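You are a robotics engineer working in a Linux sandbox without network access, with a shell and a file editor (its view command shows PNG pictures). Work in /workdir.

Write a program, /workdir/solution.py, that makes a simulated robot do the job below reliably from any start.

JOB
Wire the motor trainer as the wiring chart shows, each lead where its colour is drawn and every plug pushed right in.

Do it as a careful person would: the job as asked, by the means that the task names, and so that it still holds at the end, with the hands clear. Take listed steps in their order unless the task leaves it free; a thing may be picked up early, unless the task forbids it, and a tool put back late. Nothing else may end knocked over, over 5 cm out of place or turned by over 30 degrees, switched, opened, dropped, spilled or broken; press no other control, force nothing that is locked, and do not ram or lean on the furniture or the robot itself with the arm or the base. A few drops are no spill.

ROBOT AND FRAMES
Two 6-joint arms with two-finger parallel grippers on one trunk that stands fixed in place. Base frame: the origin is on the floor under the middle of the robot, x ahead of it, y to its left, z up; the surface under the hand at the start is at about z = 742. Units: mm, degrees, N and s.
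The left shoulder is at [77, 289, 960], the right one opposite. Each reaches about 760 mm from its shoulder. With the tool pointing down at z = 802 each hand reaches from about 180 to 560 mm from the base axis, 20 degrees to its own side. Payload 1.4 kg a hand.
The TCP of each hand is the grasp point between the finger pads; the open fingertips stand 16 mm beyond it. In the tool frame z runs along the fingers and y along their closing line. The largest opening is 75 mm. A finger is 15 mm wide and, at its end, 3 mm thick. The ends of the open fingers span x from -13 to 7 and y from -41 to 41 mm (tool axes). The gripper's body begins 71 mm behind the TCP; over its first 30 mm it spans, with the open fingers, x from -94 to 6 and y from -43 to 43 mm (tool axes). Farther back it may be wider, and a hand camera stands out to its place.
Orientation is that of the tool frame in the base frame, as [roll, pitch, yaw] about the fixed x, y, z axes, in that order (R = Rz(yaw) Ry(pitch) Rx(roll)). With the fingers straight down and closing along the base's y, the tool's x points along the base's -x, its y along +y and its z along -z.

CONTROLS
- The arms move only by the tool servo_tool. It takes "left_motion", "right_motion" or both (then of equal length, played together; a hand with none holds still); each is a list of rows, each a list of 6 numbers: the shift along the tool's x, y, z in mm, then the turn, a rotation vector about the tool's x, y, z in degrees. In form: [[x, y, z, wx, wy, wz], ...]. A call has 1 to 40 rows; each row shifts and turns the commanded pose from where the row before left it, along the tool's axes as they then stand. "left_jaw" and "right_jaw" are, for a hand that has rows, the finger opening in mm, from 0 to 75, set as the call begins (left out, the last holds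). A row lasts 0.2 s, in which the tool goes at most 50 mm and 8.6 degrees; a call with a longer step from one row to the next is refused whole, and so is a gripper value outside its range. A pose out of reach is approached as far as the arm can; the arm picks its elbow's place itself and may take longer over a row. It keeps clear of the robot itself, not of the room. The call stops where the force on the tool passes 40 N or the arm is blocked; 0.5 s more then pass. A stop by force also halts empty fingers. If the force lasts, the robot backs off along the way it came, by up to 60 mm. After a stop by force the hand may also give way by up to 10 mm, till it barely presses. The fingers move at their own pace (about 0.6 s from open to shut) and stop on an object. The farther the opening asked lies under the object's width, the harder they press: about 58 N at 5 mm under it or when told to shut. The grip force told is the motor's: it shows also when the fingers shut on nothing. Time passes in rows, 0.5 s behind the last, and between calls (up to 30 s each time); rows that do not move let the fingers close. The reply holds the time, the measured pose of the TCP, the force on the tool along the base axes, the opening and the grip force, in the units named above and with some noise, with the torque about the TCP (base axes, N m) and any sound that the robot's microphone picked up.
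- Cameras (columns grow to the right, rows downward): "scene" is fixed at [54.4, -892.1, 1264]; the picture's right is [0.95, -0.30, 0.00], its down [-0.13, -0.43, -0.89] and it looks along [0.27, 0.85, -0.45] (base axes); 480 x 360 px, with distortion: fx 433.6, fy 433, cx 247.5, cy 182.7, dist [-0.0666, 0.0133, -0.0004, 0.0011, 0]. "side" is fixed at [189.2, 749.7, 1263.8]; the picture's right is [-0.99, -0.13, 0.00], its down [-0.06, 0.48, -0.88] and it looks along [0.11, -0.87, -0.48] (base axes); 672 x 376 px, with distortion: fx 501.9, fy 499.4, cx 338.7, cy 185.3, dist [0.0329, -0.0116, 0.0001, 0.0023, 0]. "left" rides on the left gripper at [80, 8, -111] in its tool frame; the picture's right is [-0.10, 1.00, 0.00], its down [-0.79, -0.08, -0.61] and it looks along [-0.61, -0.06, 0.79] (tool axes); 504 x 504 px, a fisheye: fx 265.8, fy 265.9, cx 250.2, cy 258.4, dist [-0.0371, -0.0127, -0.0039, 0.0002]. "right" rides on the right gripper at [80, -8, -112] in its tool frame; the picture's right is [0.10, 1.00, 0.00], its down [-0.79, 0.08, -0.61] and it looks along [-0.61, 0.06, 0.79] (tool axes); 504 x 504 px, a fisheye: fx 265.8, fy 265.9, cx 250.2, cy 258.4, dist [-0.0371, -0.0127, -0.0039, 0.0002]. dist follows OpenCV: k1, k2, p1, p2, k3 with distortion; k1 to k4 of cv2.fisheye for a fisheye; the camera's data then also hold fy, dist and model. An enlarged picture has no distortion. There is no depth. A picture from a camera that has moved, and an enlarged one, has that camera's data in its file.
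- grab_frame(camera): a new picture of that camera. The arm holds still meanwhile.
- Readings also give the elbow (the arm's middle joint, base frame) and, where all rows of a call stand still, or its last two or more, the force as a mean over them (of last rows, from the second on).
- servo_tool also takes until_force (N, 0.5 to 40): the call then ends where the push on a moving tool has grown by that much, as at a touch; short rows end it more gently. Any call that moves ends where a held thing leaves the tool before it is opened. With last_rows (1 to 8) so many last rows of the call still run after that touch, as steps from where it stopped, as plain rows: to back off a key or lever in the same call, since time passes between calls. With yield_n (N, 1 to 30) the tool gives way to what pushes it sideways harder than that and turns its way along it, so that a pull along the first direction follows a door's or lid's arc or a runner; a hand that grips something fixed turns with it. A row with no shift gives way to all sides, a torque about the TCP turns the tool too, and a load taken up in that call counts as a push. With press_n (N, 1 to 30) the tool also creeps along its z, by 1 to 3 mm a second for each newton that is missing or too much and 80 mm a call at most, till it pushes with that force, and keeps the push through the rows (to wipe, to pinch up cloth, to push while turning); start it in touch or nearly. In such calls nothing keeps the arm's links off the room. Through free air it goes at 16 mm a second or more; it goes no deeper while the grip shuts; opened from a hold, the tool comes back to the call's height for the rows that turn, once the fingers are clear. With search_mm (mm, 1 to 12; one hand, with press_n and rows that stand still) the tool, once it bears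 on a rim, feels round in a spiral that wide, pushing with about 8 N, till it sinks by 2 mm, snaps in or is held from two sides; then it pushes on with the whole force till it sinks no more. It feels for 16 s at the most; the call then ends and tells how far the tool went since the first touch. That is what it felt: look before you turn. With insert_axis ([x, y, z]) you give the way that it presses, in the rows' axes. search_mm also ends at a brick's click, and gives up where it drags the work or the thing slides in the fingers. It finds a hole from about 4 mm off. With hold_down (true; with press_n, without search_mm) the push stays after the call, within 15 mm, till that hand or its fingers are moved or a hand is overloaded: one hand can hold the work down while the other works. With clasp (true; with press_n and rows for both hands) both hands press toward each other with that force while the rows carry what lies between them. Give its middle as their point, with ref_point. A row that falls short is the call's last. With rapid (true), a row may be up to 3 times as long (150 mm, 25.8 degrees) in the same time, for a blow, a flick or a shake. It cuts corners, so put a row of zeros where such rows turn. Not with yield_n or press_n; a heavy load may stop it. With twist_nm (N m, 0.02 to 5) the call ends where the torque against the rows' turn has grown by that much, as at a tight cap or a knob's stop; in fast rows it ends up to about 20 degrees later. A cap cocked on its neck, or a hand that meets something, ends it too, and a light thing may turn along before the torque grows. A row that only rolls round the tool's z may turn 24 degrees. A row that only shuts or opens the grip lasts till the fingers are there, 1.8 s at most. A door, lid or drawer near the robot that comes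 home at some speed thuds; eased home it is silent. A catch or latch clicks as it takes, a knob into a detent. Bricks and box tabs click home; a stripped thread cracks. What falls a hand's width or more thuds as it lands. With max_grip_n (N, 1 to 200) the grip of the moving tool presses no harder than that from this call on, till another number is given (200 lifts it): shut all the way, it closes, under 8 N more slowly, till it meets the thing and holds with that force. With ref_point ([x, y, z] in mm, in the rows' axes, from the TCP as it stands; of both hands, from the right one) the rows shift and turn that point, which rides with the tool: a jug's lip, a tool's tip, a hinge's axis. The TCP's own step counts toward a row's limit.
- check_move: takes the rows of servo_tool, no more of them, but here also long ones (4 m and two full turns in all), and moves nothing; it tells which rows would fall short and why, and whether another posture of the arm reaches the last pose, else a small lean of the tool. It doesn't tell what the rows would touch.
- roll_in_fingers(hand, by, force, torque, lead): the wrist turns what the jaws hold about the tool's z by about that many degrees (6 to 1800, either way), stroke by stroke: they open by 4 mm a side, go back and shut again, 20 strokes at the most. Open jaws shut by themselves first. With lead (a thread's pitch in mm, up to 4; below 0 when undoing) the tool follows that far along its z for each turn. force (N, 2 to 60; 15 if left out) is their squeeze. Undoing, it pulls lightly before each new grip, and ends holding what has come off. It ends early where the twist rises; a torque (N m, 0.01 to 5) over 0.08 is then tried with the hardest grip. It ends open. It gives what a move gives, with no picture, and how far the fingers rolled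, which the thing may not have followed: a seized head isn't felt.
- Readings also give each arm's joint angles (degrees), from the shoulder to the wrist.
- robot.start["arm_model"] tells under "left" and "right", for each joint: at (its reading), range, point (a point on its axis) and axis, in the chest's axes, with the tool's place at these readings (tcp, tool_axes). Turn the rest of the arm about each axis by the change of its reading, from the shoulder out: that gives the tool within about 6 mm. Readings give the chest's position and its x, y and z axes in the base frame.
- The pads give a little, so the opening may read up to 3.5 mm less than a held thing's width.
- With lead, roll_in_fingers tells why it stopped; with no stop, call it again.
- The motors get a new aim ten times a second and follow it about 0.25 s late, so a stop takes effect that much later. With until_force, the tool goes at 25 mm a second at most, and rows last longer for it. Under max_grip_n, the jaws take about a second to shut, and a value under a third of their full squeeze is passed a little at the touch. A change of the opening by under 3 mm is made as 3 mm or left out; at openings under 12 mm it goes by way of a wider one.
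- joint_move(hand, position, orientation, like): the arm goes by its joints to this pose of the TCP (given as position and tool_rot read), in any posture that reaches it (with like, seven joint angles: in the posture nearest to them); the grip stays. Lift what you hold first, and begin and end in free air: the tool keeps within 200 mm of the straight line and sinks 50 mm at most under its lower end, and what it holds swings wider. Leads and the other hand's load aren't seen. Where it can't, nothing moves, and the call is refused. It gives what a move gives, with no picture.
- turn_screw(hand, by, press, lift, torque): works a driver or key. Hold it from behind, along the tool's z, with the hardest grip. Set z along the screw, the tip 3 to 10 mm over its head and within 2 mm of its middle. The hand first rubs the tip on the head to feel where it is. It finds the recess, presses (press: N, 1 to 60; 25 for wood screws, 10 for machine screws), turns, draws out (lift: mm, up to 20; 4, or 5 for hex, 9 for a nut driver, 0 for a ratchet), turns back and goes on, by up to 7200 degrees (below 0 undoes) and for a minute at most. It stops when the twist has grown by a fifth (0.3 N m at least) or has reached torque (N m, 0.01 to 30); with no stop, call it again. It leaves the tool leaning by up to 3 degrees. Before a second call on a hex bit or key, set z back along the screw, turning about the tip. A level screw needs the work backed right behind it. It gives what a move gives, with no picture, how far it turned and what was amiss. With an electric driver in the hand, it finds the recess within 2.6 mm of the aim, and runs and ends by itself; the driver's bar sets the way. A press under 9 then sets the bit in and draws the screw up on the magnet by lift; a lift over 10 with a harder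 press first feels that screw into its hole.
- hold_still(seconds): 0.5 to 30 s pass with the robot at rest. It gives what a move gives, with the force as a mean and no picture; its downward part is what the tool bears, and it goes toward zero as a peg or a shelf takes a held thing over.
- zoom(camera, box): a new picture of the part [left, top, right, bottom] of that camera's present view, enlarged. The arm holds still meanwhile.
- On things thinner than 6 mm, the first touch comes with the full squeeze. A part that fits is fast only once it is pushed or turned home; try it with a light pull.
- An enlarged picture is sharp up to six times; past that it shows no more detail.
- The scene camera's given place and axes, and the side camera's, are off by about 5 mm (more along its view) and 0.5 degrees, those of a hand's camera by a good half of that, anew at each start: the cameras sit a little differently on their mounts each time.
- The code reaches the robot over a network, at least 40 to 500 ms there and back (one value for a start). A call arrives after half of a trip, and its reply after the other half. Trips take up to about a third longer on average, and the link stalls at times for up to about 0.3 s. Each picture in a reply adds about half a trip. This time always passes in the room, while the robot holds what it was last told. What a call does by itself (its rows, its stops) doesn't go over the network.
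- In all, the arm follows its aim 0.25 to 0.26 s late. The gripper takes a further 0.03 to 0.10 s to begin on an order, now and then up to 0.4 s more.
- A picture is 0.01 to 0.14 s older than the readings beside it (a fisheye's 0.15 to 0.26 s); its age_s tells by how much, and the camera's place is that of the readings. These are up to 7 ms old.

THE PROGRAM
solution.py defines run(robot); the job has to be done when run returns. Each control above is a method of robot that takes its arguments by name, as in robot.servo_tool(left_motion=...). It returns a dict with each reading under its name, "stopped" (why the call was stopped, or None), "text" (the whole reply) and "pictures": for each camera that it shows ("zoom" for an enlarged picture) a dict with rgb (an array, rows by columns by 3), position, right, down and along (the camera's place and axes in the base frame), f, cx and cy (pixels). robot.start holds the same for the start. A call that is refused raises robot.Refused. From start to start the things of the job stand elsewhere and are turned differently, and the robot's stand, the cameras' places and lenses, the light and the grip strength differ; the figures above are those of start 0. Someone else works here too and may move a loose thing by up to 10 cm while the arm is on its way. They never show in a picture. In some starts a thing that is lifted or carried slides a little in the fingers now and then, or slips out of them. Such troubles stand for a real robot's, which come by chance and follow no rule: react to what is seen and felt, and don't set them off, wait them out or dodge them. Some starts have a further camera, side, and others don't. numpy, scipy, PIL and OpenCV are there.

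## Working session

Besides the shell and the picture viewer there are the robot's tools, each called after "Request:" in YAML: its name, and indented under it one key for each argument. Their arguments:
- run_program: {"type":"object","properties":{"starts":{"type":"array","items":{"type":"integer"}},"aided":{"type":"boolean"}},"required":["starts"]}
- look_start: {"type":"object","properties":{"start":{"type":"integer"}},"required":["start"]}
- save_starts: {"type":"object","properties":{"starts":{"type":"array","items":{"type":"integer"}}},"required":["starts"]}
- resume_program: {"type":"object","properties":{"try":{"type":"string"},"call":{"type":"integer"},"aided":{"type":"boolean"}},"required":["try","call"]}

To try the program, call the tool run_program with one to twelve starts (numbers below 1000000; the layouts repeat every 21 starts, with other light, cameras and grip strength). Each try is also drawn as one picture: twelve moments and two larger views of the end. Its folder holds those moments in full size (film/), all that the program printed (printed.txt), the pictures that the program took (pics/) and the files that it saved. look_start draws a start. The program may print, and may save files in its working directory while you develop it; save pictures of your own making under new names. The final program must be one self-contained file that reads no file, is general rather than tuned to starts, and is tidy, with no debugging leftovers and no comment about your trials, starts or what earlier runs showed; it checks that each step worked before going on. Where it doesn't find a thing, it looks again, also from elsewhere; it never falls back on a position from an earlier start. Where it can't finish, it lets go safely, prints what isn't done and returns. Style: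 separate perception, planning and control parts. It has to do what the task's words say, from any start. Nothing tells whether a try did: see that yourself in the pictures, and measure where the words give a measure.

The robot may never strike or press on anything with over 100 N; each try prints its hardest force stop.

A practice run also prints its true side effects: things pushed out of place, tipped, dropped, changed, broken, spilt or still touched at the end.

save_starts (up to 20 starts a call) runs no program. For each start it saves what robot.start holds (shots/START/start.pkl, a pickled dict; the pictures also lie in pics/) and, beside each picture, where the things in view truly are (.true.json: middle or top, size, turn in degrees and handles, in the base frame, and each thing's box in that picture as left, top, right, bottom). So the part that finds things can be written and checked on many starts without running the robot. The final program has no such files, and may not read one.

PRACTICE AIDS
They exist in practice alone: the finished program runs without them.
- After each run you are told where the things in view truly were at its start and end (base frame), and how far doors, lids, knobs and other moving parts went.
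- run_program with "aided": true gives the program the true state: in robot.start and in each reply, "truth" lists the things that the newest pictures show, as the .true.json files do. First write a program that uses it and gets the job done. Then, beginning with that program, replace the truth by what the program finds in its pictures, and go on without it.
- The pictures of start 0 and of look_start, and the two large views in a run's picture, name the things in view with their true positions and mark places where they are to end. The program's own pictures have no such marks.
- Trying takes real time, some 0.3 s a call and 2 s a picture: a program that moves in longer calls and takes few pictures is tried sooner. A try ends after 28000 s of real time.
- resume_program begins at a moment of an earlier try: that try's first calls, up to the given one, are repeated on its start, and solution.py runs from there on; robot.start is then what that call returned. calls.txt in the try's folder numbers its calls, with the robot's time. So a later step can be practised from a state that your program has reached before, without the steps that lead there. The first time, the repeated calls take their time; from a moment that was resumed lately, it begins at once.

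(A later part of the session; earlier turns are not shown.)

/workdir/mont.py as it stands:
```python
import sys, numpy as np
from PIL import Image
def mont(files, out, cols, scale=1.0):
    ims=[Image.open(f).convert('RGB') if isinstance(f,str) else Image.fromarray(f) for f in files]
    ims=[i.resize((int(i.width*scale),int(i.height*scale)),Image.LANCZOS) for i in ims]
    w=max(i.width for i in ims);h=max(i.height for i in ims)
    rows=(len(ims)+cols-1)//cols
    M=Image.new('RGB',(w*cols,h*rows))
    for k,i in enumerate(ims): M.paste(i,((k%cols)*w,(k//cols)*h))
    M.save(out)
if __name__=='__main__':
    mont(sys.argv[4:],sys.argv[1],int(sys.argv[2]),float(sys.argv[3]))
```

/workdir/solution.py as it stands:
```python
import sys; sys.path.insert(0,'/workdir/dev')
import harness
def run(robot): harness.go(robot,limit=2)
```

```bash
cd /workdir; cat src/c_chart.py src/h_room.py src/i_plans.py
```

```text
# ---------------------------------------------------------------------------------------------
# Perception: the camera's mount
# ---------------------------------------------------------------------------------------------

OPEN_FINGERTIPS = np.array([[6.5, 39.0, 15.0], [6.5, -39.0, 15.0]])


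def measure_mount(pictures, mount):
    """The camera's place on the hand, from the open fingertips in several of its pictures.

    The fingers are what stays dark in all of them.
    """
    lens, half, zoom = pictures[0], 22, 4
    brightest = np.max([picture.grey for picture in pictures], 0)
    tips = []
    for expected in lens.project(OPEN_FINGERTIPS, mount):
        patch = sample(brightest, plane_grid(half, half, 1 / zoom)[..., :2] + expected)
        dark = np.uint8(patch < np.percentile(patch, [3, 60]).mean())
        _, labels, stats, _ = cv2.connectedComponentsWithStats(dark)
        if len(stats) < 2:
            return mount
        rows, columns = np.nonzero(labels == 1 + stats[1:, cv2.CC_STAT_AREA].argmax())
        top = rows < rows.min() + 2 * zoom
        tips.append(expected - half + np.array([columns[top].mean(), rows.min()]) / zoom)
    fit = least_squares(lambda x: (lens.project(OPEN_FINGERTIPS, shifted(mount, x)) - tips).ravel(),
                        np.zeros(3))
    note("mount", fit.x, fit.fun)  #dev
    return shifted(mount, fit.x) if norm(fit.x) < 14 and norm(fit.fun) < 3 else mount


# ---------------------------------------------------------------------------------------------
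# Perception: colours and the chart
# ---------------------------------------------------------------------------------------------

CHART_INKS = {"red": (0.81, 0.24, 0.23), "black": (0.23, 0.23, 0.24), "yellow": (0.97, 0.86, 0.22),
              "green": (0.26, 0.64, 0.33), "blue": (0.25, 0.43, 0.85), "orange": (0.97, 0.54, 0.22)}
CHART_SCALE = 1.33


def read_chart(picture, guess):
    """Gives each colour's two sockets and the chart's pose, or None if the reading is doubtful.

    The chart is drawn like the panel, with a coloured dot on each socket.
    """
    half, step = np.array([360, 260]), 2.0
    flat = np.nan_to_num(sample(picture.rgb, picture.project(apply(guess, plane_grid(*half, step)))))
    paper = cv2.morphologyEx(flat, cv2.MORPH_CLOSE, cv2.getStructuringElement(cv2.MORPH_ELLIPSE, (21, 21)))
    ink = cv2.GaussianBlur(flat / (paper + 5), (0, 0), 1.2)
    lit = np.clip(paper.min(-1) / np.percentile(paper.min(-1), 90), 0, 1) ** 2
    dots = find_dots(np.clip(1 - ink.min(-1), 0, 0.5) * lit, step, SOCKETS[:, :2], 12,
                     np.arange(1.05, 1.7, 0.06), range(-12, 13, 4))
    inks = np.repeat(list(CHART_INKS.values()), 2, 0)
    unlike = norm(sample(ink, dots)[:, None] - inks)
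    sockets, matches = linear_sum_assignment(np.nan_to_num(unlike, nan=9))
    seen = picture.project(apply(guess, np.c_[dots * step - half, np.zeros(len(dots))]))
    fit = least_squares(lambda x: np.r_[(picture.project(apply(guess @ step_pose(x), CHART_SCALE * SOCKETS))
                                         - seen).ravel(), x[3:] / 2], np.zeros(6))
    note("chart", unlike[sockets, matches].max(), np.abs(fit.fun[:-3]).max(), fit.x)  #dev
    if not unlike[sockets, matches].max() < 0.3 or np.abs(fit.fun[:-3]).max() > 6:
        return None
    wiring = {colour: [int(s) for s in sockets[matches // 2 == i]] for i, colour in enumerate(CHART_INKS)}
    return wiring, guess @ step_pose(fit.x)


# ---------------------------------------------------------------------------------------------
# Planning: free space and paths
# ---------------------------------------------------------------------------------------------

# Balls that fill the hand, in the tool frame: x, y, z, radius. A finger's y counts from its pad.
FINGER_BALLS = np.array([[5, 1.5, 14, 2], [-3, 1.5, 14, 2], [-11, 3, 4, 3], [2, 5, -5, 5],
                         [-27, 5, -12, 5], [-42, 7, -27, 7], [-2, 10, -40, 10], [-57, 9, -42, 9]])
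BODY_BALLS = np.array([[x, y, z, r] for x, z, r in ((-85, -62, 10), (-84, -84, 10), (-4, -84, 10))
                       for y in (-33, 0, 33)]
                      + [[-44, -20, -92, 24], [-44, 20, -92, 24], [-44, 0, -130, 36],
                         [85, 0, -118, 22], [40, 0, -128, 15]], float)


def box_distance(points, low, high):
    beyond = np.maximum(np.asarray(low) - points, points - np.asarray(high))
    return norm(np.maximum(beyond, 0)) + np.minimum(beyond.max(-1), 0)


def blend(hand, start, goal, mm, degrees):
    """Poses along a straight leg, with the wrist's joints turning evenly."""
    q0, q1 = joints_for(hand, start), joints_for(hand, goal)
    shift = goal[:3, 3] - start[:3, 3]
    turn = max(np.abs(q1 - q0)[3:].max(), norm(rot_vector(start[:3, :3].T @ goal[:3, :3])))
    count = int(max(1, np.ceil(norm(shift) / mm), np.ceil(turn / degrees)))
    while True:
        poses = [pose(forward(hand, q0 + share * (q1 - q0))[:3, :3], start[:3, 3] + share * shift)
                 for share in np.arange(1, count) / count] + [goal]
        if all(norm(rot_vector(a[:3, :3].T @ b[:3, :3])) < 8.4 for a, b in zip([start] + poses, poses)):
            return poses
        count += 1 + count // 4


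class Room:
    """What the hands have to keep clear of."""

    MOUNT = ([-300, -470, 825], [165, 470, 900])
    MOTOR = ([78, -12, 0], [120, 72, 38])

    def __init__(self, calibration):
        self.calibration = calibration
        self.plugged = {}
        self.chart = None

    def chart_pose(self):
        """As measured, or else about where a chart behind the trainer would stand."""
        if self.chart is not None:
            return self.chart
        return pose(rot_z(-90) @ rot_x(76), self.calibration.panel[:3, 3] + [190, -10, 130])

    def distance(self, points, may_touch=0.0):
        """From points to the nearest thing; may_touch is added for the table and the panel."""
        local = apply(inverse(self.calibration.panel), points)
        raised = local + np.multiply.outer(may_touch, UP)
        on_chart = apply(inverse(self.chart_pose()), points)
        distances = [raised[:, 2] + PANEL_Z - TABLE_Z,
                     box_distance(raised, [*-PANEL_HALF, -100], [*PANEL_HALF, 0]),
                     box_distance(local, *self.MOTOR), box_distance(points, *self.MOUNT),
                     box_distance(on_chart, [-245, -200, -100], [245, 200, 8]),
                     self.chart_pose()[0, 3] + 55 - points[:, 0]]
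        for socket in self.plugged:
            distances.append(box_distance(local - SOCKETS[socket], [0, 0, 0], [0, 0, 40]) - 6)
        return np.min(distances, 0)

    def clearance(self, hand, T, jaw):
        """How far the arm stays from everything; the fingertips may reach down to a surface."""
        _, joints, axes = chain(hand, joints_for(hand, T))
        finger = FINGER_BALLS + [0, jaw / 2, 0, 0]
        balls = np.vstack([finger, finger * [1, -1, 1, 1], BODY_BALLS])
        points = np.vstack([apply(T, balls[:, :3]), joints[3], joints[4], joints[2:4].mean(0),
                            joints[4] + 65 * HANDS[hand] * axes[4]])
        radii = np.r_[balls[:, 3], 45, 42, 40, 42]
        may_touch = np.where(np.arange(len(points)) < 2 * len(finger), 12.0, 0.0)
        return (self.distance(points, may_touch) - radii).min()

    def reaches(self, hand, T, margin=3.0):
        return joint_margin(joints_for(hand, self.calibration.reading_for(hand, T))) > margin

    def slack(self, hand, poses, jaw):
        """The least of clearance and joint margin along a path through poses."""
        steps = [T for a, b in zip(poses, poses[1:]) for T in blend(hand, a, b, 25, 8)]
        return min(min(self.clearance(hand, T, jaw), joint_margin(joints_for(hand, T)) + 6)
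                   for T in steps)

    def above(self, hand, T, height, jaw):
        """A pose over another at a height, drawn toward open space where it has to be."""
        lifted = shifted(T, UP * max(0.0, height - T[2, 3]))
        open_space = np.array([330.0, 0.6 * lifted[1, 3], lifted[2, 3]])
        options = [shifted(lifted, unit(open_space - lifted[:3, 3]) * d) for d in range(0, 141, 20)]
        return max(options, key=lambda T: min(self.clearance(hand, T, jaw), 25,
                                              joint_margin(joints_for(hand, T)) + 20))

    def route(self, hand, start, goal, jaw, height):
        """Poses that lead from start to goal, crossing at a height or over it."""
        wanted = min(12.0, self.clearance(hand, start, jaw), self.clearance(hand, goal, jaw)) - 3
        routes = []
        for level in (height, height + 40, height + 90):
            poses = [self.above(hand, start, level, jaw), self.above(hand, goal, level, jaw), goal]
            middle = hand_pose(np.array([340.0, (start[1, 3] + goal[1, 3]) / 2, level + 20]), 0, 15)
            for way in (poses, [poses[0], middle, *poses[1:]]):
                routes.append((self.slack(hand, [start, *way], jaw), way))
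                if routes[-1][0] > min(wanted, 7):
                    return way
        slack, way = max(routes, key=lambda route: route[0])
        note("  tight route", slack, wanted)  #dev
        return way if slack > min(wanted, 0) else None


def viewpoint(calibration, hand, target, facing, steepness, distance):
    """The pose from which the hand's camera sees a target clear of the fingers."""
    ahead = 12
    point = calibration.mount[hand][:3, 3] + distance * np.array([-sin(ahead), 0, cos(ahead)])
    return hand_pose(target, facing, steepness - ahead, 0, point)


# ---------------------------------------------------------------------------------------------
# Planning: views, grasps, pivots and insertions
# ---------------------------------------------------------------------------------------------

GRASP_JAW, HOLD_JAW, RELEASE_JAW = 28.0, 12.0, 26.0
LEAD_REACH = 250.0   # the farthest that a held plug is taken from its lead's other socket
PIVOT_DEPTH = 18.0   # of the pin's tip under the wall's top edge
PIVOT_LOSS = 18.0    # by which the plug's swing stays behind the hand's tilt at the wall


def cheapest(options, is_possible):
    """The first possible plan of (cost, plan) pairs, by rising cost."""
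    return next((plan for _, plan in sorted(options, key=lambda o: o[0]) if is_possible(plan)), None)


def outward(hand, place):
    return azimuth(place - shoulder(hand))


def plan_view(room, hand, target, facing=None, steepness=22, distance=280):
    """A pose that sees a target about as asked, or as near to that as the room allows."""
    facing = outward(hand, target) if facing is None else facing
    options = [(abs(turn) / 30 + abs(lean) / 10 + farther / 50,
                viewpoint(room.calibration, hand, target, facing + turn, steepness + lean, distance + farther))
               for turn in (0, -30, 30, -60, 60, -90, 90) for lean in (0, -10, -20, -30, 10, 20, 30)
               for farther in (0, 40, 80)]
    return cheapest(options, lambda T: room.reaches(hand, T, 6) and room.clearance(hand, T, 75) > 22
                    and T[2, 3] > PANEL_Z + 70)


@dataclass
class Grasp:
    hand: str
    hover: np.ndarray
    pose: np.ndarray
    jaw: float
    swing: float
    cost: float


def grasp_at(hand, plug, skew, tilt, spin):
    """Fingers across a lying plug: skewed about the vertical, tilted toward the pin and spun."""
    level = abs(skew) < 90
    R = rot_z(azimuth(plug[:3, 2]) + skew) @ rot_x(spin) @ rot_y(180 - tilt)
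    place = apply(plug, [0, 0, -PINCH_BEHIND_MIDDLE]) + UP * 9 * abs(sin(spin))
    T = pose(R, place - R @ PINCH)
    across = abs(sin(skew))
    cost = (across * 5) ** 2 + (spin / 9) ** 2 + abs(tilt - 42) / 8 + (0 if level else 3)
    return Grasp(hand, shifted(T, 35 * UP), T, GRASP_JAW + 22 * across, tilt - 90 if level else 90 + tilt, cost)


def plan_grasp(room, hand, plug, for_pivot):
    """A grasp that can go on to the pivot, or else any that is good enough to move the plug."""
    if for_pivot:
        ways = itertools.product(range(-24, 25, 8), (42, 36, 30), range(-15, 16, 5))
    else:
        skews = [turn + skew for turn in (0, 180) for skew in range(-60, 61, 15)]
        ways = itertools.product(skews, (45, 35, 20, 5, -10, -22), (0, -12, 12, -24, 24))

    def is_possible(grasp):
        return all(room.reaches(hand, T) and room.clearance(hand, T, grasp.jaw) > 4
                   for T in (grasp.pose, grasp.hover))

    grasps = [grasp_at(hand, plug, *way) for way in ways]
    return cheapest([(grasp.cost, grasp) for grasp in grasps], is_possible)


def crowding(room, T, camera, target):
    """A cost for standing plugs and their cables being near the hand or in its line of sight."""
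    if not room.plugged:
        return 0.0
    local = inverse(room.calibration.panel) @ T
    posts = np.array([SOCKETS[s] + z * UP for s in room.plugged for z in (10, 30, 50, 70)])
    eye, target = apply(local, camera[:3, 3]), apply(inverse(room.calibration.panel), target)
    sight = target + np.linspace(0, 0.8, 16)[:, None] * (eye - target)
    balls = np.vstack([FINGER_BALLS, BODY_BALLS])
    near = (norm(apply(local, balls[:, :3])[:, None] - posts) - balls[:, 3:]).min()
    return max(0.0, 22 - norm(sight[:, None] - posts).min()) / 4 + max(0.0, 32 - near) / 8


def seating_pose(room, socket, facing, plug):
    """The tool's pose that holds a plug upright and home in a socket."""
    home = apply(room.calibration.panel, standing_plug(socket)[:3, 3])
    return pose(rot_z(facing) @ rot_y(180), home) @ inverse(plug)


def plan_seating(room, hand, socket, plugs):
    """Of the ways in which a plug could be held, the best for a socket: (facing, held plug)."""
    place = apply(room.calibration.panel, SOCKETS[socket])
    options = []
    for plug, turn in itertools.product(plugs, range(-100, 101, 10)):
        facing = outward(hand, place) + turn
        T = seating_pose(room, socket, facing, plug)
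        q = joints_for(hand, T)
        give = joint_give(hand, q, apply(plug, TIP), -25 * UP)
        cost = (norm(give[3:]) / 6 + abs(swing_of(plug) - 20) / 8 + max(0, 15 - joint_margin(q)) / 3
                + max(0, 15 - joint_margin(q + give)) / 3 + crowding(room, T, room.calibration.mount[hand], place))
        options.append((cost, (facing, plug)))

    def is_possible(plan):
        T = seating_pose(room, socket, *plan)
        return all(room.reaches(hand, U) and room.clearance(hand, U, RELEASE_JAW) > 5
                   for U in (T, shifted(T, 45 * UP)))

    return cheapest(options, is_possible)


def pivot_poses(wall, facing, swing, wanted):
    """From beside a wall, the poses that press the pin on it till the plug has the wanted swing.

    Gives the poses that lead up to the wall, those along it, and the one that backs off.
    """
    lever = TIP[2] + PINCH_BEHIND_MIDDLE

    def at(slant, tilt, back=0.0):
        pinch = wall - heading(facing) * (lever * sin(slant) + 2 + back) + UP * lever * cos(slant)
        return hand_pose(pinch, facing, tilt, 0, PINCH)

    last = wanted + PIVOT_LOSS
    first = min(max(swing + 42, -12), last)
    slant = max(first - swing, 15)
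    near = [shifted(at(slant, first, 18), 25 * UP), at(slant, first, 7)]
    along = [at(share * slant, first) for share in (1, 0.67, 0.33, 0)] + [at(0, last), at(-4, last)]
    return near, along, shifted(at(15, last, 14), 12 * UP)


def plan_pivot(room, hand, start, swing, wanted, tether, goal):
    """The poses for a pivot at the handiest free stretch of the trainer's walls."""
    panel, (half_x, half_y) = room.calibration.panel, PANEL_HALF
    sites = [([side * half_x, y], [-side, 0]) for side in (-1, 1) for y in range(-80, 81, 10)]
    sites += [([x, -half_y], [0, 1]) for x in range(-125, 126, 25)]
    options = []
    for (spot, inward), skew in itertools.product(sites, (0, -12, 12, -24, 24)):
        wall = apply(panel, [*spot, -PIVOT_DEPTH])
        if tether is None or norm(wall - tether) < LEAD_REACH - 30:
            facing = azimuth(panel[:3, :2] @ inward) + skew
            near = min([norm(SOCKETS[s, :2] - spot) for s in room.plugged], default=60)
            cost = ((norm(wall - start[:3, 3]) + norm(wall - goal)) / 60 + abs(skew) / 8 + max(0, 60 - near) / 8
                    + abs(wrap(facing - azimuth(start[:3, 1]) + 90)) / 45)
            options.append((cost, (wall, facing)))

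    def is_possible(site):
        near, along, away = pivot_poses(*site, swing, wanted)
        return all(room.reaches(hand, T, 5) and room.clearance(hand, T, HOLD_JAW) > 5
                   for T in (along[3], along[-1], near[0], along[0], away))

    site = cheapest(options, is_possible)
    return None if site is None else pivot_poses(*site, swing, wanted)


def plan_laying(room, hand, plug, tether, others):
    """The tool's pose that lays a held plug down where it is easy to take again."""
    panel, options = room.calibration.panel, []
    tilt = np.clip(swing_of(plug) + (90 if swing_of(plug) < 0 else -90), -22, 45)
    backward = swing_of(plug) > tilt
    for x, y, turn in itertools.product((210, 240, 270), range(-150, 101, 25), (-90, -60, -30, 0, 30, 60, 90)):
        place = apply(panel, [-HANDS[hand] * x, y, TABLE_Z + PLUG_RADIUS - PANEL_Z])
        pin = outward(hand, place) + turn
        T = hand_pose(place, pin + 180 * backward, tilt, 0, plug[:3, 3])
        lowest = min(apply(T @ plug, TIP)[2] - 2, apply(T, [7, 0, 16])[2], apply(T, [-5, 0, 16])[2])
        near = min([norm(other[:3, 3] - place) for other in others], default=70)
        cost = (max(0, 70 - near) / 10 + abs(place[0] - 370) / 60 + abs(y + 20) / 80
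                + abs(turn + 55 * HANDS[hand]) / 40 + x / 100)
        if (tether is None or norm(place - tether) < LEAD_REACH - 30) and place[0] > panel[0, 3] - 120:
            options.append((cost, (shifted(T, (TABLE_Z + 1 - lowest) * UP), lying_plug(place, pin))))

    def is_possible(plan):
        return (room.reaches(hand, plan[0], 5) and room.clearance(hand, plan[0], GRASP_JAW) > 6
                and plan_grasp(room, hand, plan[1], True) is not None)

    plan = cheapest(options, is_possible)
    return None if plan is None else plan[0]
```

```bash
cd /workdir; cat src/m_arm.py src/n_skills.py src/z_job.py
```

```text
# ---------------------------------------------------------------------------------------------
# Control: one arm
# ---------------------------------------------------------------------------------------------

class Setback(Exception):
    """A step didn't work out; the job looks again and goes on from what it then sees."""


class Arm:
    """Moves one arm by true poses and takes its pictures."""

    def __init__(self, robot, calibration, hand):
        self.robot, self.calibration, self.hand = robot, calibration, hand
        self.reply = robot.start
        self.command = read_pose(robot.start, hand)
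        self.greys = []

    @property
    def read(self):
        return read_pose(self.reply, self.hand)

    @property
    def pose(self):
        return self.calibration.true(self.hand, self.read)

    @property
    def gap(self):
        return self.reply[self.hand + "_finger_gap"]

    @property
    def force(self):
        return np.array(self.reply.get(self.hand + "_mean force", self.reply[self.hand + "_force"]))

    def play(self, commands, jaw=None, **options):
        """Commands a pose for each row; tells whether all of them were played."""
        if jaw is not None:
            options[self.hand + "_jaw"] = jaw
        for first in range(0, len(commands), 40):
            part = [self.command, *commands[first:first + 40]]
            rows = [pose_step(inverse(a) @ b).tolist() for a, b in zip(part, part[1:])]
            self.reply = self.robot.servo_tool(**{self.hand + "_motion": rows}, **options)
            self.command = self.read if self.reply["stopped"] else part[-1]
            if self.reply["stopped"]:
                note("STOP", self.hand, self.reply["stopped"], self.force)  #dev
                return False
        return True

    def go(self, *goals, mm=30, degrees=6, **options):
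        legs = [self.command] + [self.calibration.reading_for(self.hand, goal) for goal in goals]
        commands = [T for a, b in zip(legs, legs[1:]) for T in blend(self.hand, a, b, mm, degrees)]
        if not self.play(commands, **options):
            raise Setback("the arm met something on its way")

    def settle(self, goal, point, within, rounds=4):
        """Works off the joints' friction until a point of the tool is where the goal has it."""
        wanted = apply(self.calibration.reading_for(self.hand, goal), point)
        for _ in range(rounds):
            error = wanted - apply(self.read, point)
            if norm(error) < within:
                return
            if norm(error) > 25 or not self.play([shifted(self.command, 0.7 * error)]):
                raise Setback("the arm is held back")

    def grip(self, opening, force=None, rows=4):
        options = {} if force is None else {"max_grip_n": force}
        self.play([self.command] * rows, jaw=opening, **options)

    def picture(self):
        """A new picture; where it shows the panel, it also sharpens the calibration."""
        calibration = self.calibration
        picture = Picture(self.robot.grab_frame(camera=self.hand)["pictures"][self.hand])
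        guess = inverse(calibration.panel) @ calibration.camera(self.hand, picture)
        seen = track_panel(picture, guess)
        if seen is None and len(self.greys) < 3:
            seen = track_panel(picture, search_panel(picture, guess))
        picture.fixed = seen is not None and calibration.update(self.hand, picture, *seen)
        if picture.fixed:
            self.greys = self.greys[-7:] + [socket_grey(picture, seen[0])]
        if self.greys:
            picture.neutral = np.median(np.vstack(self.greys), 0)
        picture.pose = calibration.camera(self.hand, picture)
        if picture.fixed and np.sqrt(np.trace(seen[1][:3, :3])) < 0.8:
            picture.pose = calibration.panel @ seen[0]
        return picture

    def close_up(self, wide, place, radius):
        """An enlarged picture of a place that a picture just taken shows."""
        half = max(42, radius * wide.focal[0] / norm(place - wide.pose[:3, 3]))
        x, y = np.clip(wide.project(place), half, np.array(wide.rgb.shape[1::-1]) - half)
        box = [int(v) for v in (x - half, y - half, x + half, y + half)]
        picture = Picture(self.robot.zoom(camera=self.hand, box=box)["pictures"]["zoom"], wide.neutral)
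        picture.pose = wide.pose @ inverse(wide.read) @ picture.read
        return picture


# ---------------------------------------------------------------------------------------------
# Control: what a hand does with a plug
# ---------------------------------------------------------------------------------------------

FIRM_GRIP, CARRY_GRIP, LOOSE_GRIP = 200, 10, 3
CROSSING_HEIGHT = PANEL_Z + 150
CARRYING_HEIGHT = PANEL_Z + 100


class Hand(Arm):
    """An arm that travels round things, and picks, pivots and seats plugs."""

    def __init__(self, robot, room, hand):
        super().__init__(robot, room.calibration, hand)
        self.room = room
        self.plug = None  # the held plug's pose in the tool frame

    def travel(self, goal, height=CROSSING_HEIGHT, **options):
        way = self.room.route(self.hand, self.pose, goal, max(self.gap, options.get("jaw", 0)), height)
        if way is None:
            raise Setback("there is no free way")
        self.go(*way, **options)

    def park(self):
        spot = hand_pose(np.array([270.0, 420.0 * HANDS[self.hand], 1000.0]), 0)
        if norm(self.pose[:3, 3] - spot[:3, 3]) > 40:
            self.travel(spot)

    def look(self, target, **view):
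        T = plan_view(self.room, self.hand, target, **view)
        if T is None:
            return None
        self.travel(T, min(CROSSING_HEIGHT, T[2, 3] + 30), jaw=75)
        return self.picture()

    def check_hold(self):
        if not 8.5 < self.gap < 15:
            raise Setback("the plug isn't between the fingers")

    def pick(self, grasp, plug, colour, force):
        """Takes a lying plug, after a last look that it is still there."""
        self.travel(grasp.hover, jaw=grasp.jaw)
        close = self.close_up(self.picture(), plug[:3, 3], 35)
        seen, found = fit_plug([close], plug, colour, [0.7, 3, 2.5, 5, 1], reaches=(4, 2.5, 1.5, 0.8, 0.5))
        note("  hover", pose_step(inverse(plug) @ seen), found)  #dev
        if found < 0.3:
            raise Setback("the plug isn't where it was seen")
        T = shifted(grasp.pose, (seen[:3, 3] - plug[:3, 3]) * [1, 1, 0])
        self.go(shifted(T, 9 * UP), mm=10)
        self.settle(shifted(T, 9 * UP), PINCH, 1.2)
        self.play(blend(self.hand, self.command, shifted(self.command, -14 * UP), 4, 5))
        note("  down", apply(self.pose, PINCH) - apply(T, PINCH), self.force)  #dev
        self.grip(0, force, rows=8)
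        note("  shut", apply(self.pose, PINCH) - apply(T, PINCH), self.gap, self.reply[self.hand + "_finger_force"])  #dev
        self.plug = held_plug(grasp.swing)
        self.go(shifted(T, 45 * UP), mm=12)
        self.check_hold()

    def view_plug(self):
        """A close-up of the held plug, posed in the tool frame, and the tool's true pose."""
        wide = self.picture()
        tool = wide.pose @ inverse(self.calibration.mount[self.hand])
        return self.close_up(wide, apply(tool @ self.plug, [0, 0, 12]), 26).in_frame(tool), tool

    def measure_plug(self, colour):
        self.check_hold()
        close, tool = self.view_plug()
        plug = find_held_plug(close, colour, swing_of(self.plug))
        if plug is None:
            raise Setback("the held plug can't be made out")
        self.plug = plug
        return tool

    def pivot(self, colour, wanted, tether, goal):
        """Swings the held plug pin-down against a wall of the trainer, in a loose grip."""
        plan = plan_pivot(self.room, self.hand, self.pose, swing_of(self.plug), wanted, tether, goal)
        if plan is None:
            raise Setback("no wall is in reach")
        near, along, away = plan
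        crosses = self.room.distance(np.linspace(self.pose[:3, 3], near[0][:3, 3], 12)).min() < 25
        self.travel(near[0], CARRYING_HEIGHT if crosses else near[0][2, 3], mm=20)
        self.go(near[1], mm=10)
        self.settle(near[1], PINCH, 2.0)
        self.grip(0, LOOSE_GRIP)
        note("  loose", self.gap, self.reply[self.hand + "_finger_force"])  #dev
        self.check_hold()
        self.go(*along, mm=3, degrees=3)
        note("  pivoted", pose_step(inverse(self.command) @ self.read), self.gap, self.reply[self.hand + "_finger_force"])  #dev
        self.grip(0, FIRM_GRIP)
        self.go(away, mm=8)
        self.plug = held_plug(wanted)
        self.measure_plug(colour)

    def lay_down(self, tether, others):
        T = plan_laying(self.room, self.hand, self.plug, tether, others)
        if T is None:
            raise Setback("there is no place to lay the plug down")
        self.travel(shifted(T, 25 * UP), CARRYING_HEIGHT - 20, mm=20)
        self.go(T, mm=6)
        self.let_go()

    def let_go(self):
        self.grip(RELEASE_JAW, rows=3)
        self.plug = None
        self.go(self.room.above(self.hand, self.pose, self.pose[2, 3] + 45, RELEASE_JAW), mm=12)

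    def press(self, goal, force):
        """Commands the joints so far past a goal, as read, that the plug pushes down with a force."""
        q = joints_for(self.hand, goal)
        down = -goal[:3, :3] @ self.calibration.true(self.hand, goal)[2, :3]
        q = q + joint_give(self.hand, q, apply(self.plug, TIP), force * down)
        commands = blend(self.hand, self.command, forward(self.hand, q), 4, 2)
        return self.play(commands + commands[-1:] * 2)

    def seat(self, socket, facing, colour):
        """Lines the held plug up over its socket and pushes it home."""
        self.travel(shifted(seating_pose(self.room, socket, facing, self.plug), 45 * UP), CARRYING_HEIGHT, mm=20)
        for _ in range(4):
            home = self.line_up(socket, facing, colour)
            if self.push_in(home):
                return
        raise Setback("the pin doesn't find its socket")

    def line_up(self, socket, facing, colour):
        """Brings the pin's tip just over the socket; gives the pose, as read, of the plug at home."""
        for height in (10, 4):
            goal = shifted(seating_pose(self.room, socket, facing, self.plug), (PIN_LENGTH + height) * UP)
            self.go(goal, mm=8, degrees=3)
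            self.settle(goal, apply(self.plug, TIP), 1.5)
            tool = self.measure_plug(colour)
            note("  line", apply(inverse(self.calibration.panel) @ tool @ self.plug, TIP) - SOCKETS[socket], (tool @ self.plug)[:2, 2] * 57.3, pose_step(inverse(self.pose) @ tool))  #dev
        home = seating_pose(self.room, socket, facing, self.plug) @ inverse(tool) @ self.pose
        self.settle(shifted(home, (PIN_LENGTH + 3) * UP), apply(self.plug, TIP), 0.6, rounds=6)
        return home

    def push_in(self, home):
        tip = apply(self.plug, TIP)

        def goal(depth):
            return self.calibration.reading_for(self.hand, shifted(home, (PIN_LENGTH - depth) * UP))

        def sunk():
            note("    tip", apply(self.pose, tip) - apply(home, tip), self.force, self.reply.get("heard"))  #dev
            return PIN_LENGTH - (apply(self.pose, tip) - apply(home, tip))[2]

        sunk()  #dev
        self.play(blend(self.hand, self.command, shifted(self.command, -7 * UP), 2, 2))
        sunk()  #dev
        self.press(goal(6), 4)
        if sunk() < 5:
            self.view_plug()  #dev
            self.press(goal(0), 0)
            return False
        for depth, force in ((12, 8), (16, 14), (16, 20), (16, 26), (16, 31), (16, 36)):
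            played = self.press(goal(depth), force)
            sunk()  #dev
            if "snap" in str(self.reply.get("heard")) or not played:
                break
        self.press(self.read, 0)
        sunk()  #dev
        return True


# ---------------------------------------------------------------------------------------------
# The job
# ---------------------------------------------------------------------------------------------

class Job:
    """Surveys the bench, reads the chart and wires lead after lead."""

    def __init__(self, robot):
        self.calibration = Calibration(robot.start)
        self.room = Room(self.calibration)
        self.hands = {name: Hand(robot, self.room, name) for name in HANDS}
        self.wiring = None
        self.loose = {colour: [] for colour in PLUG_TINTS}

    def use(self, name):
        """A hand to work with, the other one being out of the way."""
        for other in self.hands.values():
            if other.hand != name:
                other.park()
        return self.hands[name]

    # Survey

    def survey(self):
        for hand in self.hands.values():
            hand.go(hand_pose(np.array([270.0, 420.0 * HANDS[hand.hand], 1000.0]), 0), jaw=75)
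        for name in HANDS:
            self.calibrate(self.use(name))
            if self.wiring is None:
                self.study_chart(self.hands[name])
        if self.wiring is None:
            raise Setback("the chart can't be read")

    def calibrate(self, hand):
        """Finds the panel, and views it from several sides to learn how the hand truly stands."""
        side = HANDS[hand.hand]
        for x, y in ((430, 30), (380, 60), (480, 0), (400, -30), (350, 90), (500, 90)):
            if not hand.greys:
                hand.go(viewpoint(self.calibration, hand.hand, np.array([x, y * side, PANEL_Z]), -25 * side, 42, 340))
                hand.picture()
        if not hand.greys:
            raise Setback("the trainer isn't in view")
        pictures = []
        for turn, steepness, x in ((0, 30, 30), (-55, 22, 70), (-50, 50, 40), (45, 35, 30)):
            target = apply(self.calibration.panel, [-x * side, -20, 0])
            pictures.append(hand.look(target, facing=outward(hand.hand, target) + turn * side,
                                      steepness=steepness, distance=240))
        pictures = [picture for picture in pictures if picture is not None]
        if pictures:
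            self.calibration.move_mount(hand.hand, measure_mount(pictures, self.calibration.mount[hand.hand]))

    def study_chart(self, hand):
        for facing, distance in ((-15, 330), (10, 380), (-30, 360)):
            picture = hand.look(self.room.chart_pose()[:3, 3], facing=facing * HANDS[hand.hand],
                                steepness=68, distance=distance)
            reading = picture and read_chart(picture, self.room.chart_pose())
            if reading:
                self.wiring, self.room.chart = reading
                return

    # Finding loose plugs

    def scan(self, picture, colour, around):
        """The loose plugs of a colour that a picture shows on the table."""
        panel = self.calibration.panel
        corners = np.array(list(itertools.product((-1, 1), (-1, 1), (0, 1))))
        hidden = [apply(panel, corners * [*(PANEL_HALF + 2), -50])]
        hidden += [apply(panel, SOCKETS[s] + corners * [9, 9, 45]) for s in self.room.plugged]
        around = np.r_[around[:2], TABLE_Z + PLUG_RADIUS]
        found = find_lying_plugs(picture, colour, around, 220, hidden)
        note("  scan", colour, [(round(score, 2), plug[:2, 3].round(), round(azimuth(plug[:3, 2]))) for score, plug in found])  #dev
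        return [plug for score, plug in found if score > 0.75]

    def places_to_search(self, colour):
        panel = self.calibration.panel
        places = [plug[:3, 3] for plug in self.loose[colour][:1]]
        sockets = SOCKETS[self.wiring[colour]]
        first = -1 if sockets[:, 0].mean() < -30 else 1
        spots = [(side * 260, y) for side in (first, -first) for y in (-20, 130, -130)]
        spots[3:3] = [(first * 90, 150), (first * 90, -150)]
        spots += [(-first * 90, 150), (-first * 90, -150), (first * 400, 0), (-first * 400, 0)]
        return places + [apply(panel, [x, y, TABLE_Z + PLUG_RADIUS - PANEL_Z]) for x, y in spots]

    def find_plug(self, colour):
        """Looks round for a loose plug of a colour; gives its pose and how to take it."""
        for place in self.places_to_search(colour):
            hand = self.use("left" if place[1] > self.calibration.panel[1, 3] else "right")
            picture = hand.look(place)
            if picture is None:
                continue
            for other in self.loose:
                if other == colour or (not self.loose[other] and other not in self.room.plugged.values()):
                    self.loose[other] = self.scan(picture, other, place)
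            for for_pivot in (True, False):
                grasps = [(plan_grasp(self.room, hand.hand, plug, for_pivot), plug) for plug in self.loose[colour]]
                for grasp, plug in sorted((g for g in grasps if g[0]), key=lambda g: g[0].cost):
                    plug, found = fit_plug([hand.close_up(picture, plug[:3, 3], 40)], plug, colour, [0.5, 3, 3, 8, 1])
                    grasp = plan_grasp(self.room, hand.hand, plug, for_pivot)
                    note("  plug", colour, plug[:3, 3], azimuth(plug[:3, 2]), found, for_pivot, grasp and grasp.cost)  #dev
                    if found > 0.35 and grasp:
                        return plug, grasp, for_pivot
        raise Setback(f"no loose {colour} plug is in sight")

    # Wiring

    def open_sockets(self, colour):
        return [socket for socket in self.wiring[colour] if socket not in self.room.plugged]

    def tether(self, colour):
        """Where a lead is held by its other plug, if it is."""
        held = [socket for socket in self.wiring[colour] if socket in self.room.plugged]
        return apply(self.calibration.panel, SOCKETS[held[0]]) if held else None

    def others(self, colour):
        return [plug for other, plugs in self.loose.items() if other != colour for plug in plugs]

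    def plug_in(self, colour):
        """Takes one loose plug of a colour to the nearer of its open sockets."""
        plug, grasp, for_pivot = self.find_plug(colour)
        hand, tether = self.use(grasp.hand), self.tether(colour)
        socket = max(self.open_sockets(colour), key=lambda s: -HANDS[hand.hand] * SOCKETS[s, 0])
        place = apply(self.calibration.panel, SOCKETS[socket])
        hand.pick(grasp, plug, colour, CARRY_GRIP if for_pivot and grasp.cost < 2 else FIRM_GRIP)
        if not for_pivot:
            hand.lay_down(tether, self.others(colour))
            return
        checkpoint(self, "picked", colour)  #dev
        seating = plan_seating(self.room, hand.hand, socket, [held_plug(swing) for swing in range(12, 37, 4)])
        if seating is None:
            raise Setback("the socket is out of reach")
        wanted, seating = swing_of(seating[1]), None
        for extra in (0, 5, 10):
            if seating is None or swing_of(hand.plug) < 6:
                hand.pivot(colour, wanted + extra, tether, place)
                seating = plan_seating(self.room, hand.hand, socket, [hand.plug])
        if seating is None:
            raise Setback("the plug doesn't swing far enough")
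        note("  seat", socket, "wanted", wanted, "got", swing_of(hand.plug), "facing", seating[0])  #dev
        hand.seat(socket, seating[0], colour)
        hand.let_go()
        self.room.plugged[socket] = colour
        close = hand.close_up(hand.picture(), place + 15 * UP, 30).in_frame(self.calibration.panel)
        measure_rise(close, socket, colour)

    def recover(self, colour):
        for hand in self.hands.values():
            if hand.plug is not None:
                hand.grip(0, FIRM_GRIP, rows=2)
                if hand.gap > 5:
                    hand.lay_down(self.tether(colour), self.others(colour))
                hand.plug = None

    def wire(self):
        for colour in ("red", "black", "yellow", "green", "blue", "orange"):
            for _ in range(6):
                if self.open_sockets(colour):
                    checkpoint(self, "plug", colour)  #dev
                    try:
                        self.plug_in(colour)
                    except Setback as setback:
                        note("SETBACK", setback)  #dev
                        self.recover(colour)
        for hand in self.hands.values():
            hand.park()


def run(robot):
    job = Job(robot)
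    job.survey()
    job.wire()
```

```bash
cd /workdir; cat lg; ./lg 018_start0 20 90; ls runs/018_start0 runs/018_start0/fits runs/018_start0/pics | head -120
```

```text
#!/bin/bash
# lg RUN [from] [to]
d=$(ls -d /workdir/runs/$1* | head -1); grep -vE " (track|fix|chi) " $d/log.txt | awk -v a=${2:-0} -v b=${3:-99999} '($1+0>=a && $1+0<=b) || $1+0==0' | sed 's/array//g; s/  */ /g; s/\[ /[/g' | cut -c1-190
 25 mount [1.9 2.1 1.4] [0. -0.4 -0. 0.4]
 25 == plug red t=50 {}
 28 scan red [(1.17, ([285., 162.]), -105), (1.17, ([245., 167.]), -105)]
 28 scan black [(1.03, ([323., 137.]), -90), (0.89, ([186., -6.]), -8), (0.89, ([186., -6.]), -8), (0.77, ([184., 207.]), 7), (0.68, ([198., -25.]), -83), (0.68, ([198., -25.]), -83), (0.6, 
 28 scan yellow []
 28 scan green []
 28 scan blue []
 28 scan orange []
 29 plug red [284.2 161.9 748.1] -103.42 0.89 True 0.0
 32 hover [-1.2 -1.5 0.1 -0.2 -1. -0. ] 0.72
 35 down [0.7 -1.1 2.5] [-1.7 3.4 8.6]
 36 shut [1.4 -1.4 2.5] 11.5 12.3
 37 == picked red t=76 {}
 40 loose 11.8 7.8
 41 pivoted [22.1 -3.1 -5.1 -0.5 5.1 -2.8] 12.0 7.3
 45 held 6.0 8.54 [6.2 -0.7 46.1] [0.9 0.4 -3.4] 0.47
 45 held 20.0 13.87 [9.1 -0.1 43.5] [0.6 0.2 -1.3] 0.47
 45 held 34.0 26.38 [14.5 0.7 40. ] [1.2 0.2 0.4] 0.45
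 45 seat 0 wanted 20.0 got 13.87 facing -124.67
 51 held -0.13 0.92 [4.5 0.2 36.1] [-2.1 0.7 6.9] 0.11
 51 held 13.87 7.02 [4.8 -1.3 35. ] [0.1 1.4 7.8] 0.19
 51 held 27.87 23.12 [11. -1. 33.9] [0.3 0.4 7.3] 0.12
 51 SETBACK the held plug can't be made out
 56 == plug red t=115 {}
 58 scan red [(1.14, ([342., 178.]), 45), (1.11, ([242., 104.]), -98)]
 58 scan yellow []
 58 scan green []
 58 scan blue []
 58 scan orange []
 59 plug red [341.6 176.8 748.4] 49.32 0.9 True 0.0
 62 hover [-0.1 0.4 1.9 2.6 1.6 -0. ] 0.47
 65 down [-0.2 -0.5 0.2] [-1.8 -1.5 6.7]
 66 shut [0. -0.4 0.3] 11.5 9.3
 67 == picked red t=139 {}
 71 loose 11.8 6.2
 72 pivoted [25.7 -3.3 -6.8 -0.9 6.1 -3.1] 11.8 6.5
 76 held 6.0 4.51 [4.4 0.1 35.7] [-0.6 0.6 7.1] 0.12
 76 held 20.0 18.33 [10.5 -0.3 35.2] [-0.7 0.6 6.3] 0.11
 76 held 34.0 34.77 [15.8 0.1 30. ] [-1.1 0.4 8.3] 0.08
 76 SETBACK the held plug can't be made out
 81 == plug red t=174 {}
 81 END real 196 cpu 9
runs/018_start0:
calls.txt
ck
film
film.png
fits
log.txt
pics
printed.txt
solution.py

runs/018_start0/fits:
0029.pkl
0029_0.jpg
0032.pkl
0032_0.jpg
0045.pkl
0045_0.jpg
0045_1.jpg
0045_2.jpg
0051.pkl
0051_0.jpg
0051_1.jpg
0051_2.jpg
0059.pkl
0059_0.jpg
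0062.pkl
0062_0.jpg
0076.pkl
0076_0.jpg
0076_1.jpg
0076_2.jpg

runs/018_start0/pics:
000_left.json
000_left.png
000_right.json
000_right.png
000_scene.json
000_scene.png
000_side.json
000_side.png
005_left.json
005_left.png
008_left.json
008_left.png
010_left.json
010_left.png
013_left.json
013_left.png
016_left.json
016_left.png
018_left.json
018_left.png
022_right.json
022_right.png
025_right.json
025_right.png
027_right.json
027_right.png
030_right.json
030_right.png
033_right.json
033_right.png
037_left.json
037_left.png
038_zoom.json
038_zoom.png
041_left.json
041_left.png
042_zoom.json
042_zoom.png
057_left.json
057_left.png
058_zoom.json
058_zoom.png
064_left.json
064_left.png
065_zoom.json
065_zoom.png
075_left.json
075_left.png
076_zoom.json
076_zoom.png
079_left.json
079_left.png
080_zoom.json
080_zoom.png
096_left.json
096_left.png
097_zoom.json
097_zoom.png
```

```bash
cd /workdir; python3 mont.py v/a.png 3 1 runs/018_start0/fits/0045_0.jpg runs/018_start0/fits/0045_1.jpg runs/018_start0/fits/0051_1.jpg runs/018_start0/fits/0076_1.jpg runs/018_start0/pics/057_left.png runs/018_start0/pics/064_left.png; cat runs/018_start0/calls.txt | sed -n 30,60p | cut -c1-200
```

```text
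30 65.6 s servo_tool
31 65.8 s grab_frame
32 66.2 s zoom
33 67.9 s servo_tool
34 68.9 s servo_tool
35 70.4 s servo_tool
36 73.9 s servo_tool
37 75.7 s servo_tool
38 78.9 s servo_tool
39 80.2 s servo_tool
40 81.8 s servo_tool
41 88.3 s servo_tool
42 89.8 s servo_tool
43 91.5 s servo_tool
44 91.8 s grab_frame
45 92.3 s zoom
46 96.2 s servo_tool
47 97.6 s servo_tool
48 98.5 s servo_tool
49 99.5 s servo_tool
50 99.7 s grab_frame
51 100.2 s zoom
52 101.7 s servo_tool
53 110.1 s servo_tool
54 111.8 s servo_tool
55 113.4 s servo_tool
56 114.9 s servo_tool
57 121.7 s servo_tool
58 121.9 s grab_frame
59 123.3 s zoom
60 128.8 s servo_tool
```

View /workdir/v/a.png

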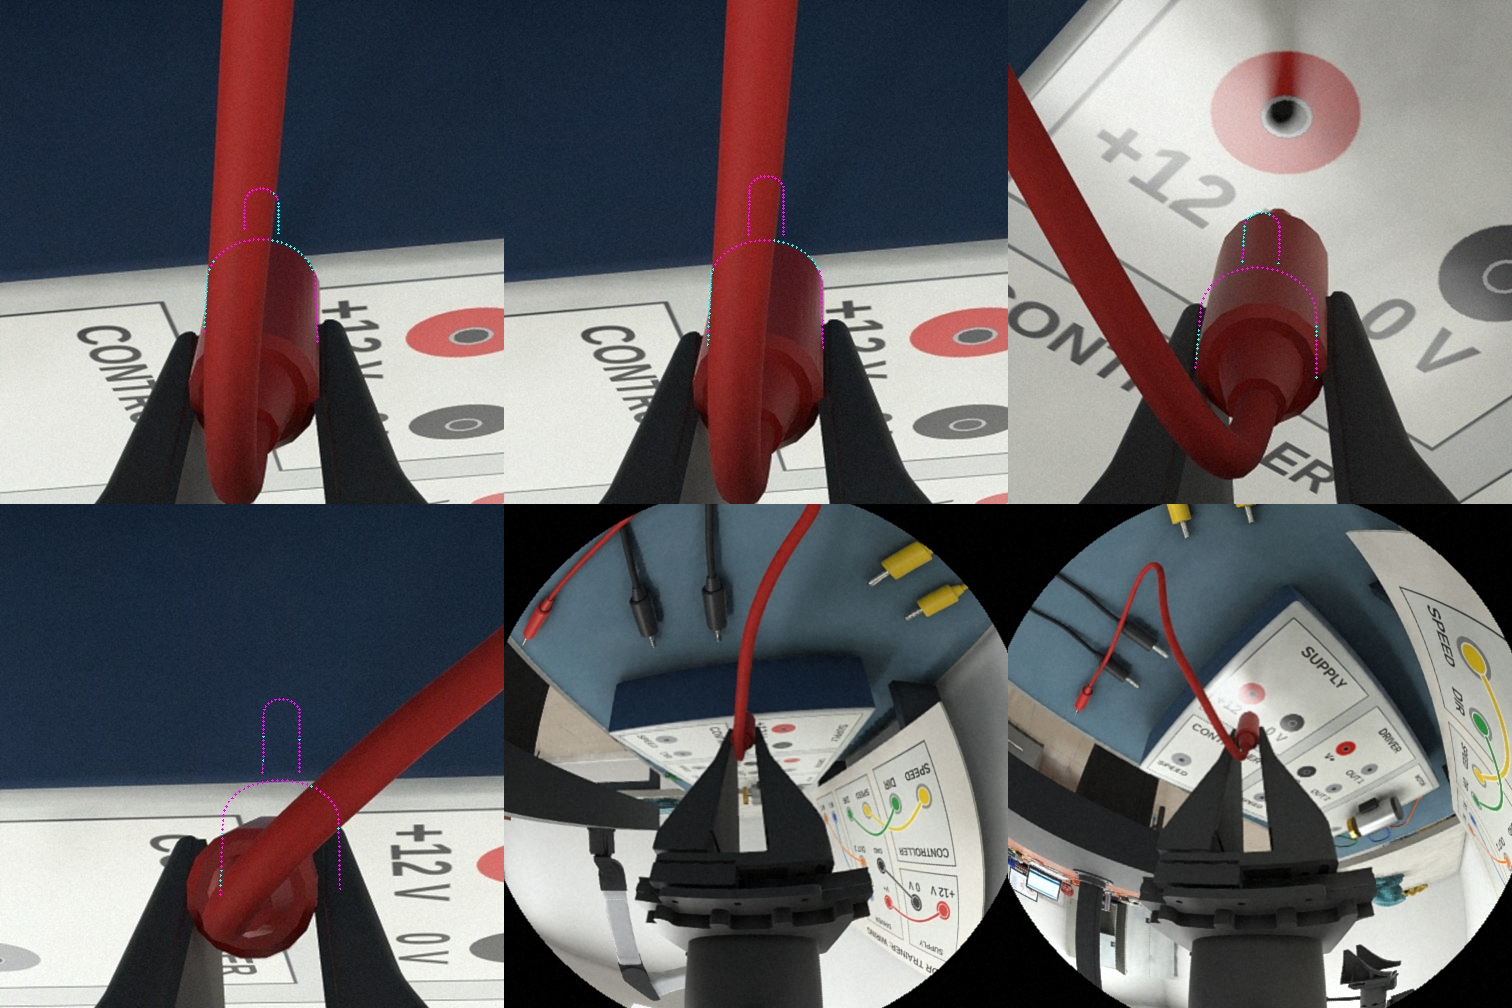

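```bash
cd /workdir; ls runs; for r in 011_start0 012_start0 013_start0; do echo "== $r"; cat runs/$r/solution.py | head -90; done
```

```text
002_start20
003_start0
004_start0
005_start0
006_start0
007_start0
008_start0
009_start0
010_start0
011_start0
012_start0
013_start0
014_start12
014_start5
015_start0
015_start10
015_start14
015_start18
015_start19
015_start20
015_start3
015_start9
016_start0
017_start10
017_start18
017_start19
017_start3
017_start33
017_start9
018_start0
== 011_start0
import sys; sys.path.insert(0,'/workdir/dev')
from ins import *
def run(robot):
    b=Ins(robot,'/workdir/runs/009_start0/w.pkl'); hole=SOCK[2]; h='left'
    b.align(hole); tip,a=b.meas('a',hole,False)
    T=tcp(b.r,h); M=T[:3,:3]@b.at(h)[:3,:3].T@b.w.W()[:3,:3]; T0=pose(T[:3,:3],T[:3,3]-M@tip)
    for z,F in ((0,3),(-5,5),(-10,8),(-14,12),(-16,16),(-16,20),(-16,25),(-16,30),(-16,35),(-16,0),(-16,-4),(-16,0)):
        r=b.push(pose(T0[:3,:3],T0[:3,3]+M@[0,0,z]),F); b.meas('%d %d'%(z,F),hole,False); b.torques()
        b.log('   ',[(k,v) for k,v in r.items() if not k.startswith(('left','right','chest','text','truth','pict','clock'))])
    b.jaw(h,24); b.meas('open',hole,False)
    mont(b.ims,'a.png',9,.8)
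== 012_start0
import sys; sys.path.insert(0,'/workdir/dev')
from prog import *
import pickle
np.set_printoptions(precision=2,suppress=True,linewidth=170)
def run(robot):
    h='left'; f=open('log.txt','w'); cmd=[read_pose(robot.start,h)]
    def log(*a): print(*a,file=f,flush=True)
    def play(Ts,**k):
        R=[]
        for T in Ts: R.append(pose_step(inverse(cmd[0])@T).tolist()); cmd[0]=T
        return robot.servo_tool(left_motion=R,**k)
    def goq(q,n):
        q0=joints_for(h,cmd[0]); return play([forward(h,q0+(q-q0)*k/n) for k in range(1,n+1)])
    rq=lambda r:joints_for(h,read_pose(r,h))
    T=hand_pose(np.array([400,60,880.]),-20,20); q=joints_for(h,T); r=goq(q,12); log('arrive',rq(r)-q)
    for k in range(3):
        r=robot.hold_still(seconds=1); log('hold',rq(r)-q)
    for d in [.3,.6,.9,1.2,.9,.6,.3,0,-.3,-.6,-.9,-1.2,-.9,-.6,-.3,0]:
        r=goq(q+d,1); log('step',d,rq(r)-q)
    for hold,amps in ((1,np.linspace(1.2,.1,12)),(2,np.linspace(1,.1,7)),(1,np.linspace(2,.1,12)),(1,np.linspace(1.6,.4,6))):
      for sg in (1,-1):
        goq(q+3*sg,2); r=play([forward(h,q+sg*a*(-1)**k) for k,a in enumerate(amps) for _ in range(hold)]+[T]); log('dither',hold,amps[0],sg,rq(r)-q,read_pose(r,h)[:3,3]-T[:3,3])
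    goq(q+4,2)
    e=Rotation.from_matrix(T[:3,:3]).as_euler('xyz',degrees=True)
    r=robot.joint_move(hand=h,position=T[:3,3].tolist(),orientation=e.tolist()); cmd[0]=T; log('jm',rq(r)-q,r['clock']); log(r['text'][:300])
    for d in [1.2,-1.2]:
        r=goq(q+d,1); log('step',d,rq(r)-q)
    q2=joints_for(h,hand_pose(np.array([640,60,880.]),-20,0)); 
    A=hand_pose(np.array([400,60,880.]),-20,0); goq(joints_for(h,A),5)
    r=play([shifted(A,[20*k,0,0]) for k in range(1,10)]); log('far',r['stopped'],r['left_position'],r['left_tool_rot'],rq(r),r['text'][:400])
    r=play([shifted(A,[20*k,0,0]) for k in range(8,-1,-1)]); log('back',r['stopped'],r['left_position'],r['left_tool_rot'])
    log(robot.check_move(left_motion=[[260,0,0,0,0,0]]))
== 013_start0
import sys; sys.path.insert(0,'/workdir/dev')
from prog import *
import pickle
np.set_printoptions(precision=2,suppress=True,linewidth=170)
def run(robot):
    h='left'; f=open('log.txt','w'); cmd=[read_pose(robot.start,h)]
    def log(*a): print(*a,file=f,flush=True)
    def play(Ts,**k):
        R=[]
        for T in Ts: R.append(pose_step(inverse(cmd[0])@T).tolist()); cmd[0]=T
        return robot.servo_tool(left_motion=R,**k)
    def goq(q,n):
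        q0=joints_for(h,cmd[0]); return play([forward(h,q0+(q-q0)*k/n) for k in range(1,n+1)])
    rq=lambda r:joints_for(h,read_pose(r,h))
    T=hand_pose(np.array([400,60,880.]),-20,20); q=joints_for(h,T); r=goq(q,12); log('arrive',rq(r)-q)
    rng=np.random.default_rng(0); tip=[10,0,46]
    err=lambda r,G:apply(read_pose(r,h),tip)-apply(G,tip)
    for name in ('iter','spiral','line'):
      E=[]
      for t in range(6):
        G=shifted(T,rng.uniform(-4,4,3)); goq(q+rng.uniform(-3,3,6),2); r=play([G]); row=[err(r,G)]
        for k in range(4):
            N=shifted(cmd[0],-err(r,G)*(.8 if name=='iter' else 1))
            if name=='iter': r=play([N])
            elif name=='spiral':
                if k==0: N=G
                r=play([shifted(N,a*heading(90*i)) for i,a in enumerate(np.linspace(8,1,12))]+[N])
            else:
                if k==0: N=G
                r=play([shifted(N,a*np.array([1,1,.5])*(-1)**i) for i,a in enumerate(np.linspace(7,1,8))]+[N])
            row.append(err(r,G))
        E.append(row)
      E=np.array(E); log(name,'xy',np.sqrt((E[:,:,:2]**2).sum(2).mean(0)),'z',np.sqrt((E[:,:,2]**2).mean(0))); log(E[0].ravel()); log(E[1].ravel())
    goq(q+4,2)
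    e=Rotation.from_matrix(T[:3,:3]).as_euler('xyz',degrees=True)
    r=robot.joint_move(hand=h,position=T[:3,3].tolist(),orientation=e.tolist()); cmd[0]=T; log('jm',rq(r)-q,r['clock']); log(r['text'][:300])
    for d in [1.2,-1.2]:
        r=goq(q+d,1); log('step',d,rq(r)-q)
    q2=joints_for(h,hand_pose(np.array([640,60,880.]),-20,0)); 
    A=hand_pose(np.array([400,60,880.]),-20,0); goq(joints_for(h,A),5)
    r=play([shifted(A,[20*k,0,0]) for k in range(1,10)]); log('far',r['stopped'],r['left_position'],r['left_tool_rot'],rq(r),r['text'][:400])
    r=play([shifted(A,[20*k,0,0]) for k in range(8,-1,-1)]); log('back',r['stopped'],r['left_position'],r['left_tool_rot'])
    log(robot.check_move(left_motion=[[260,0,0,0,0,0]]))
```

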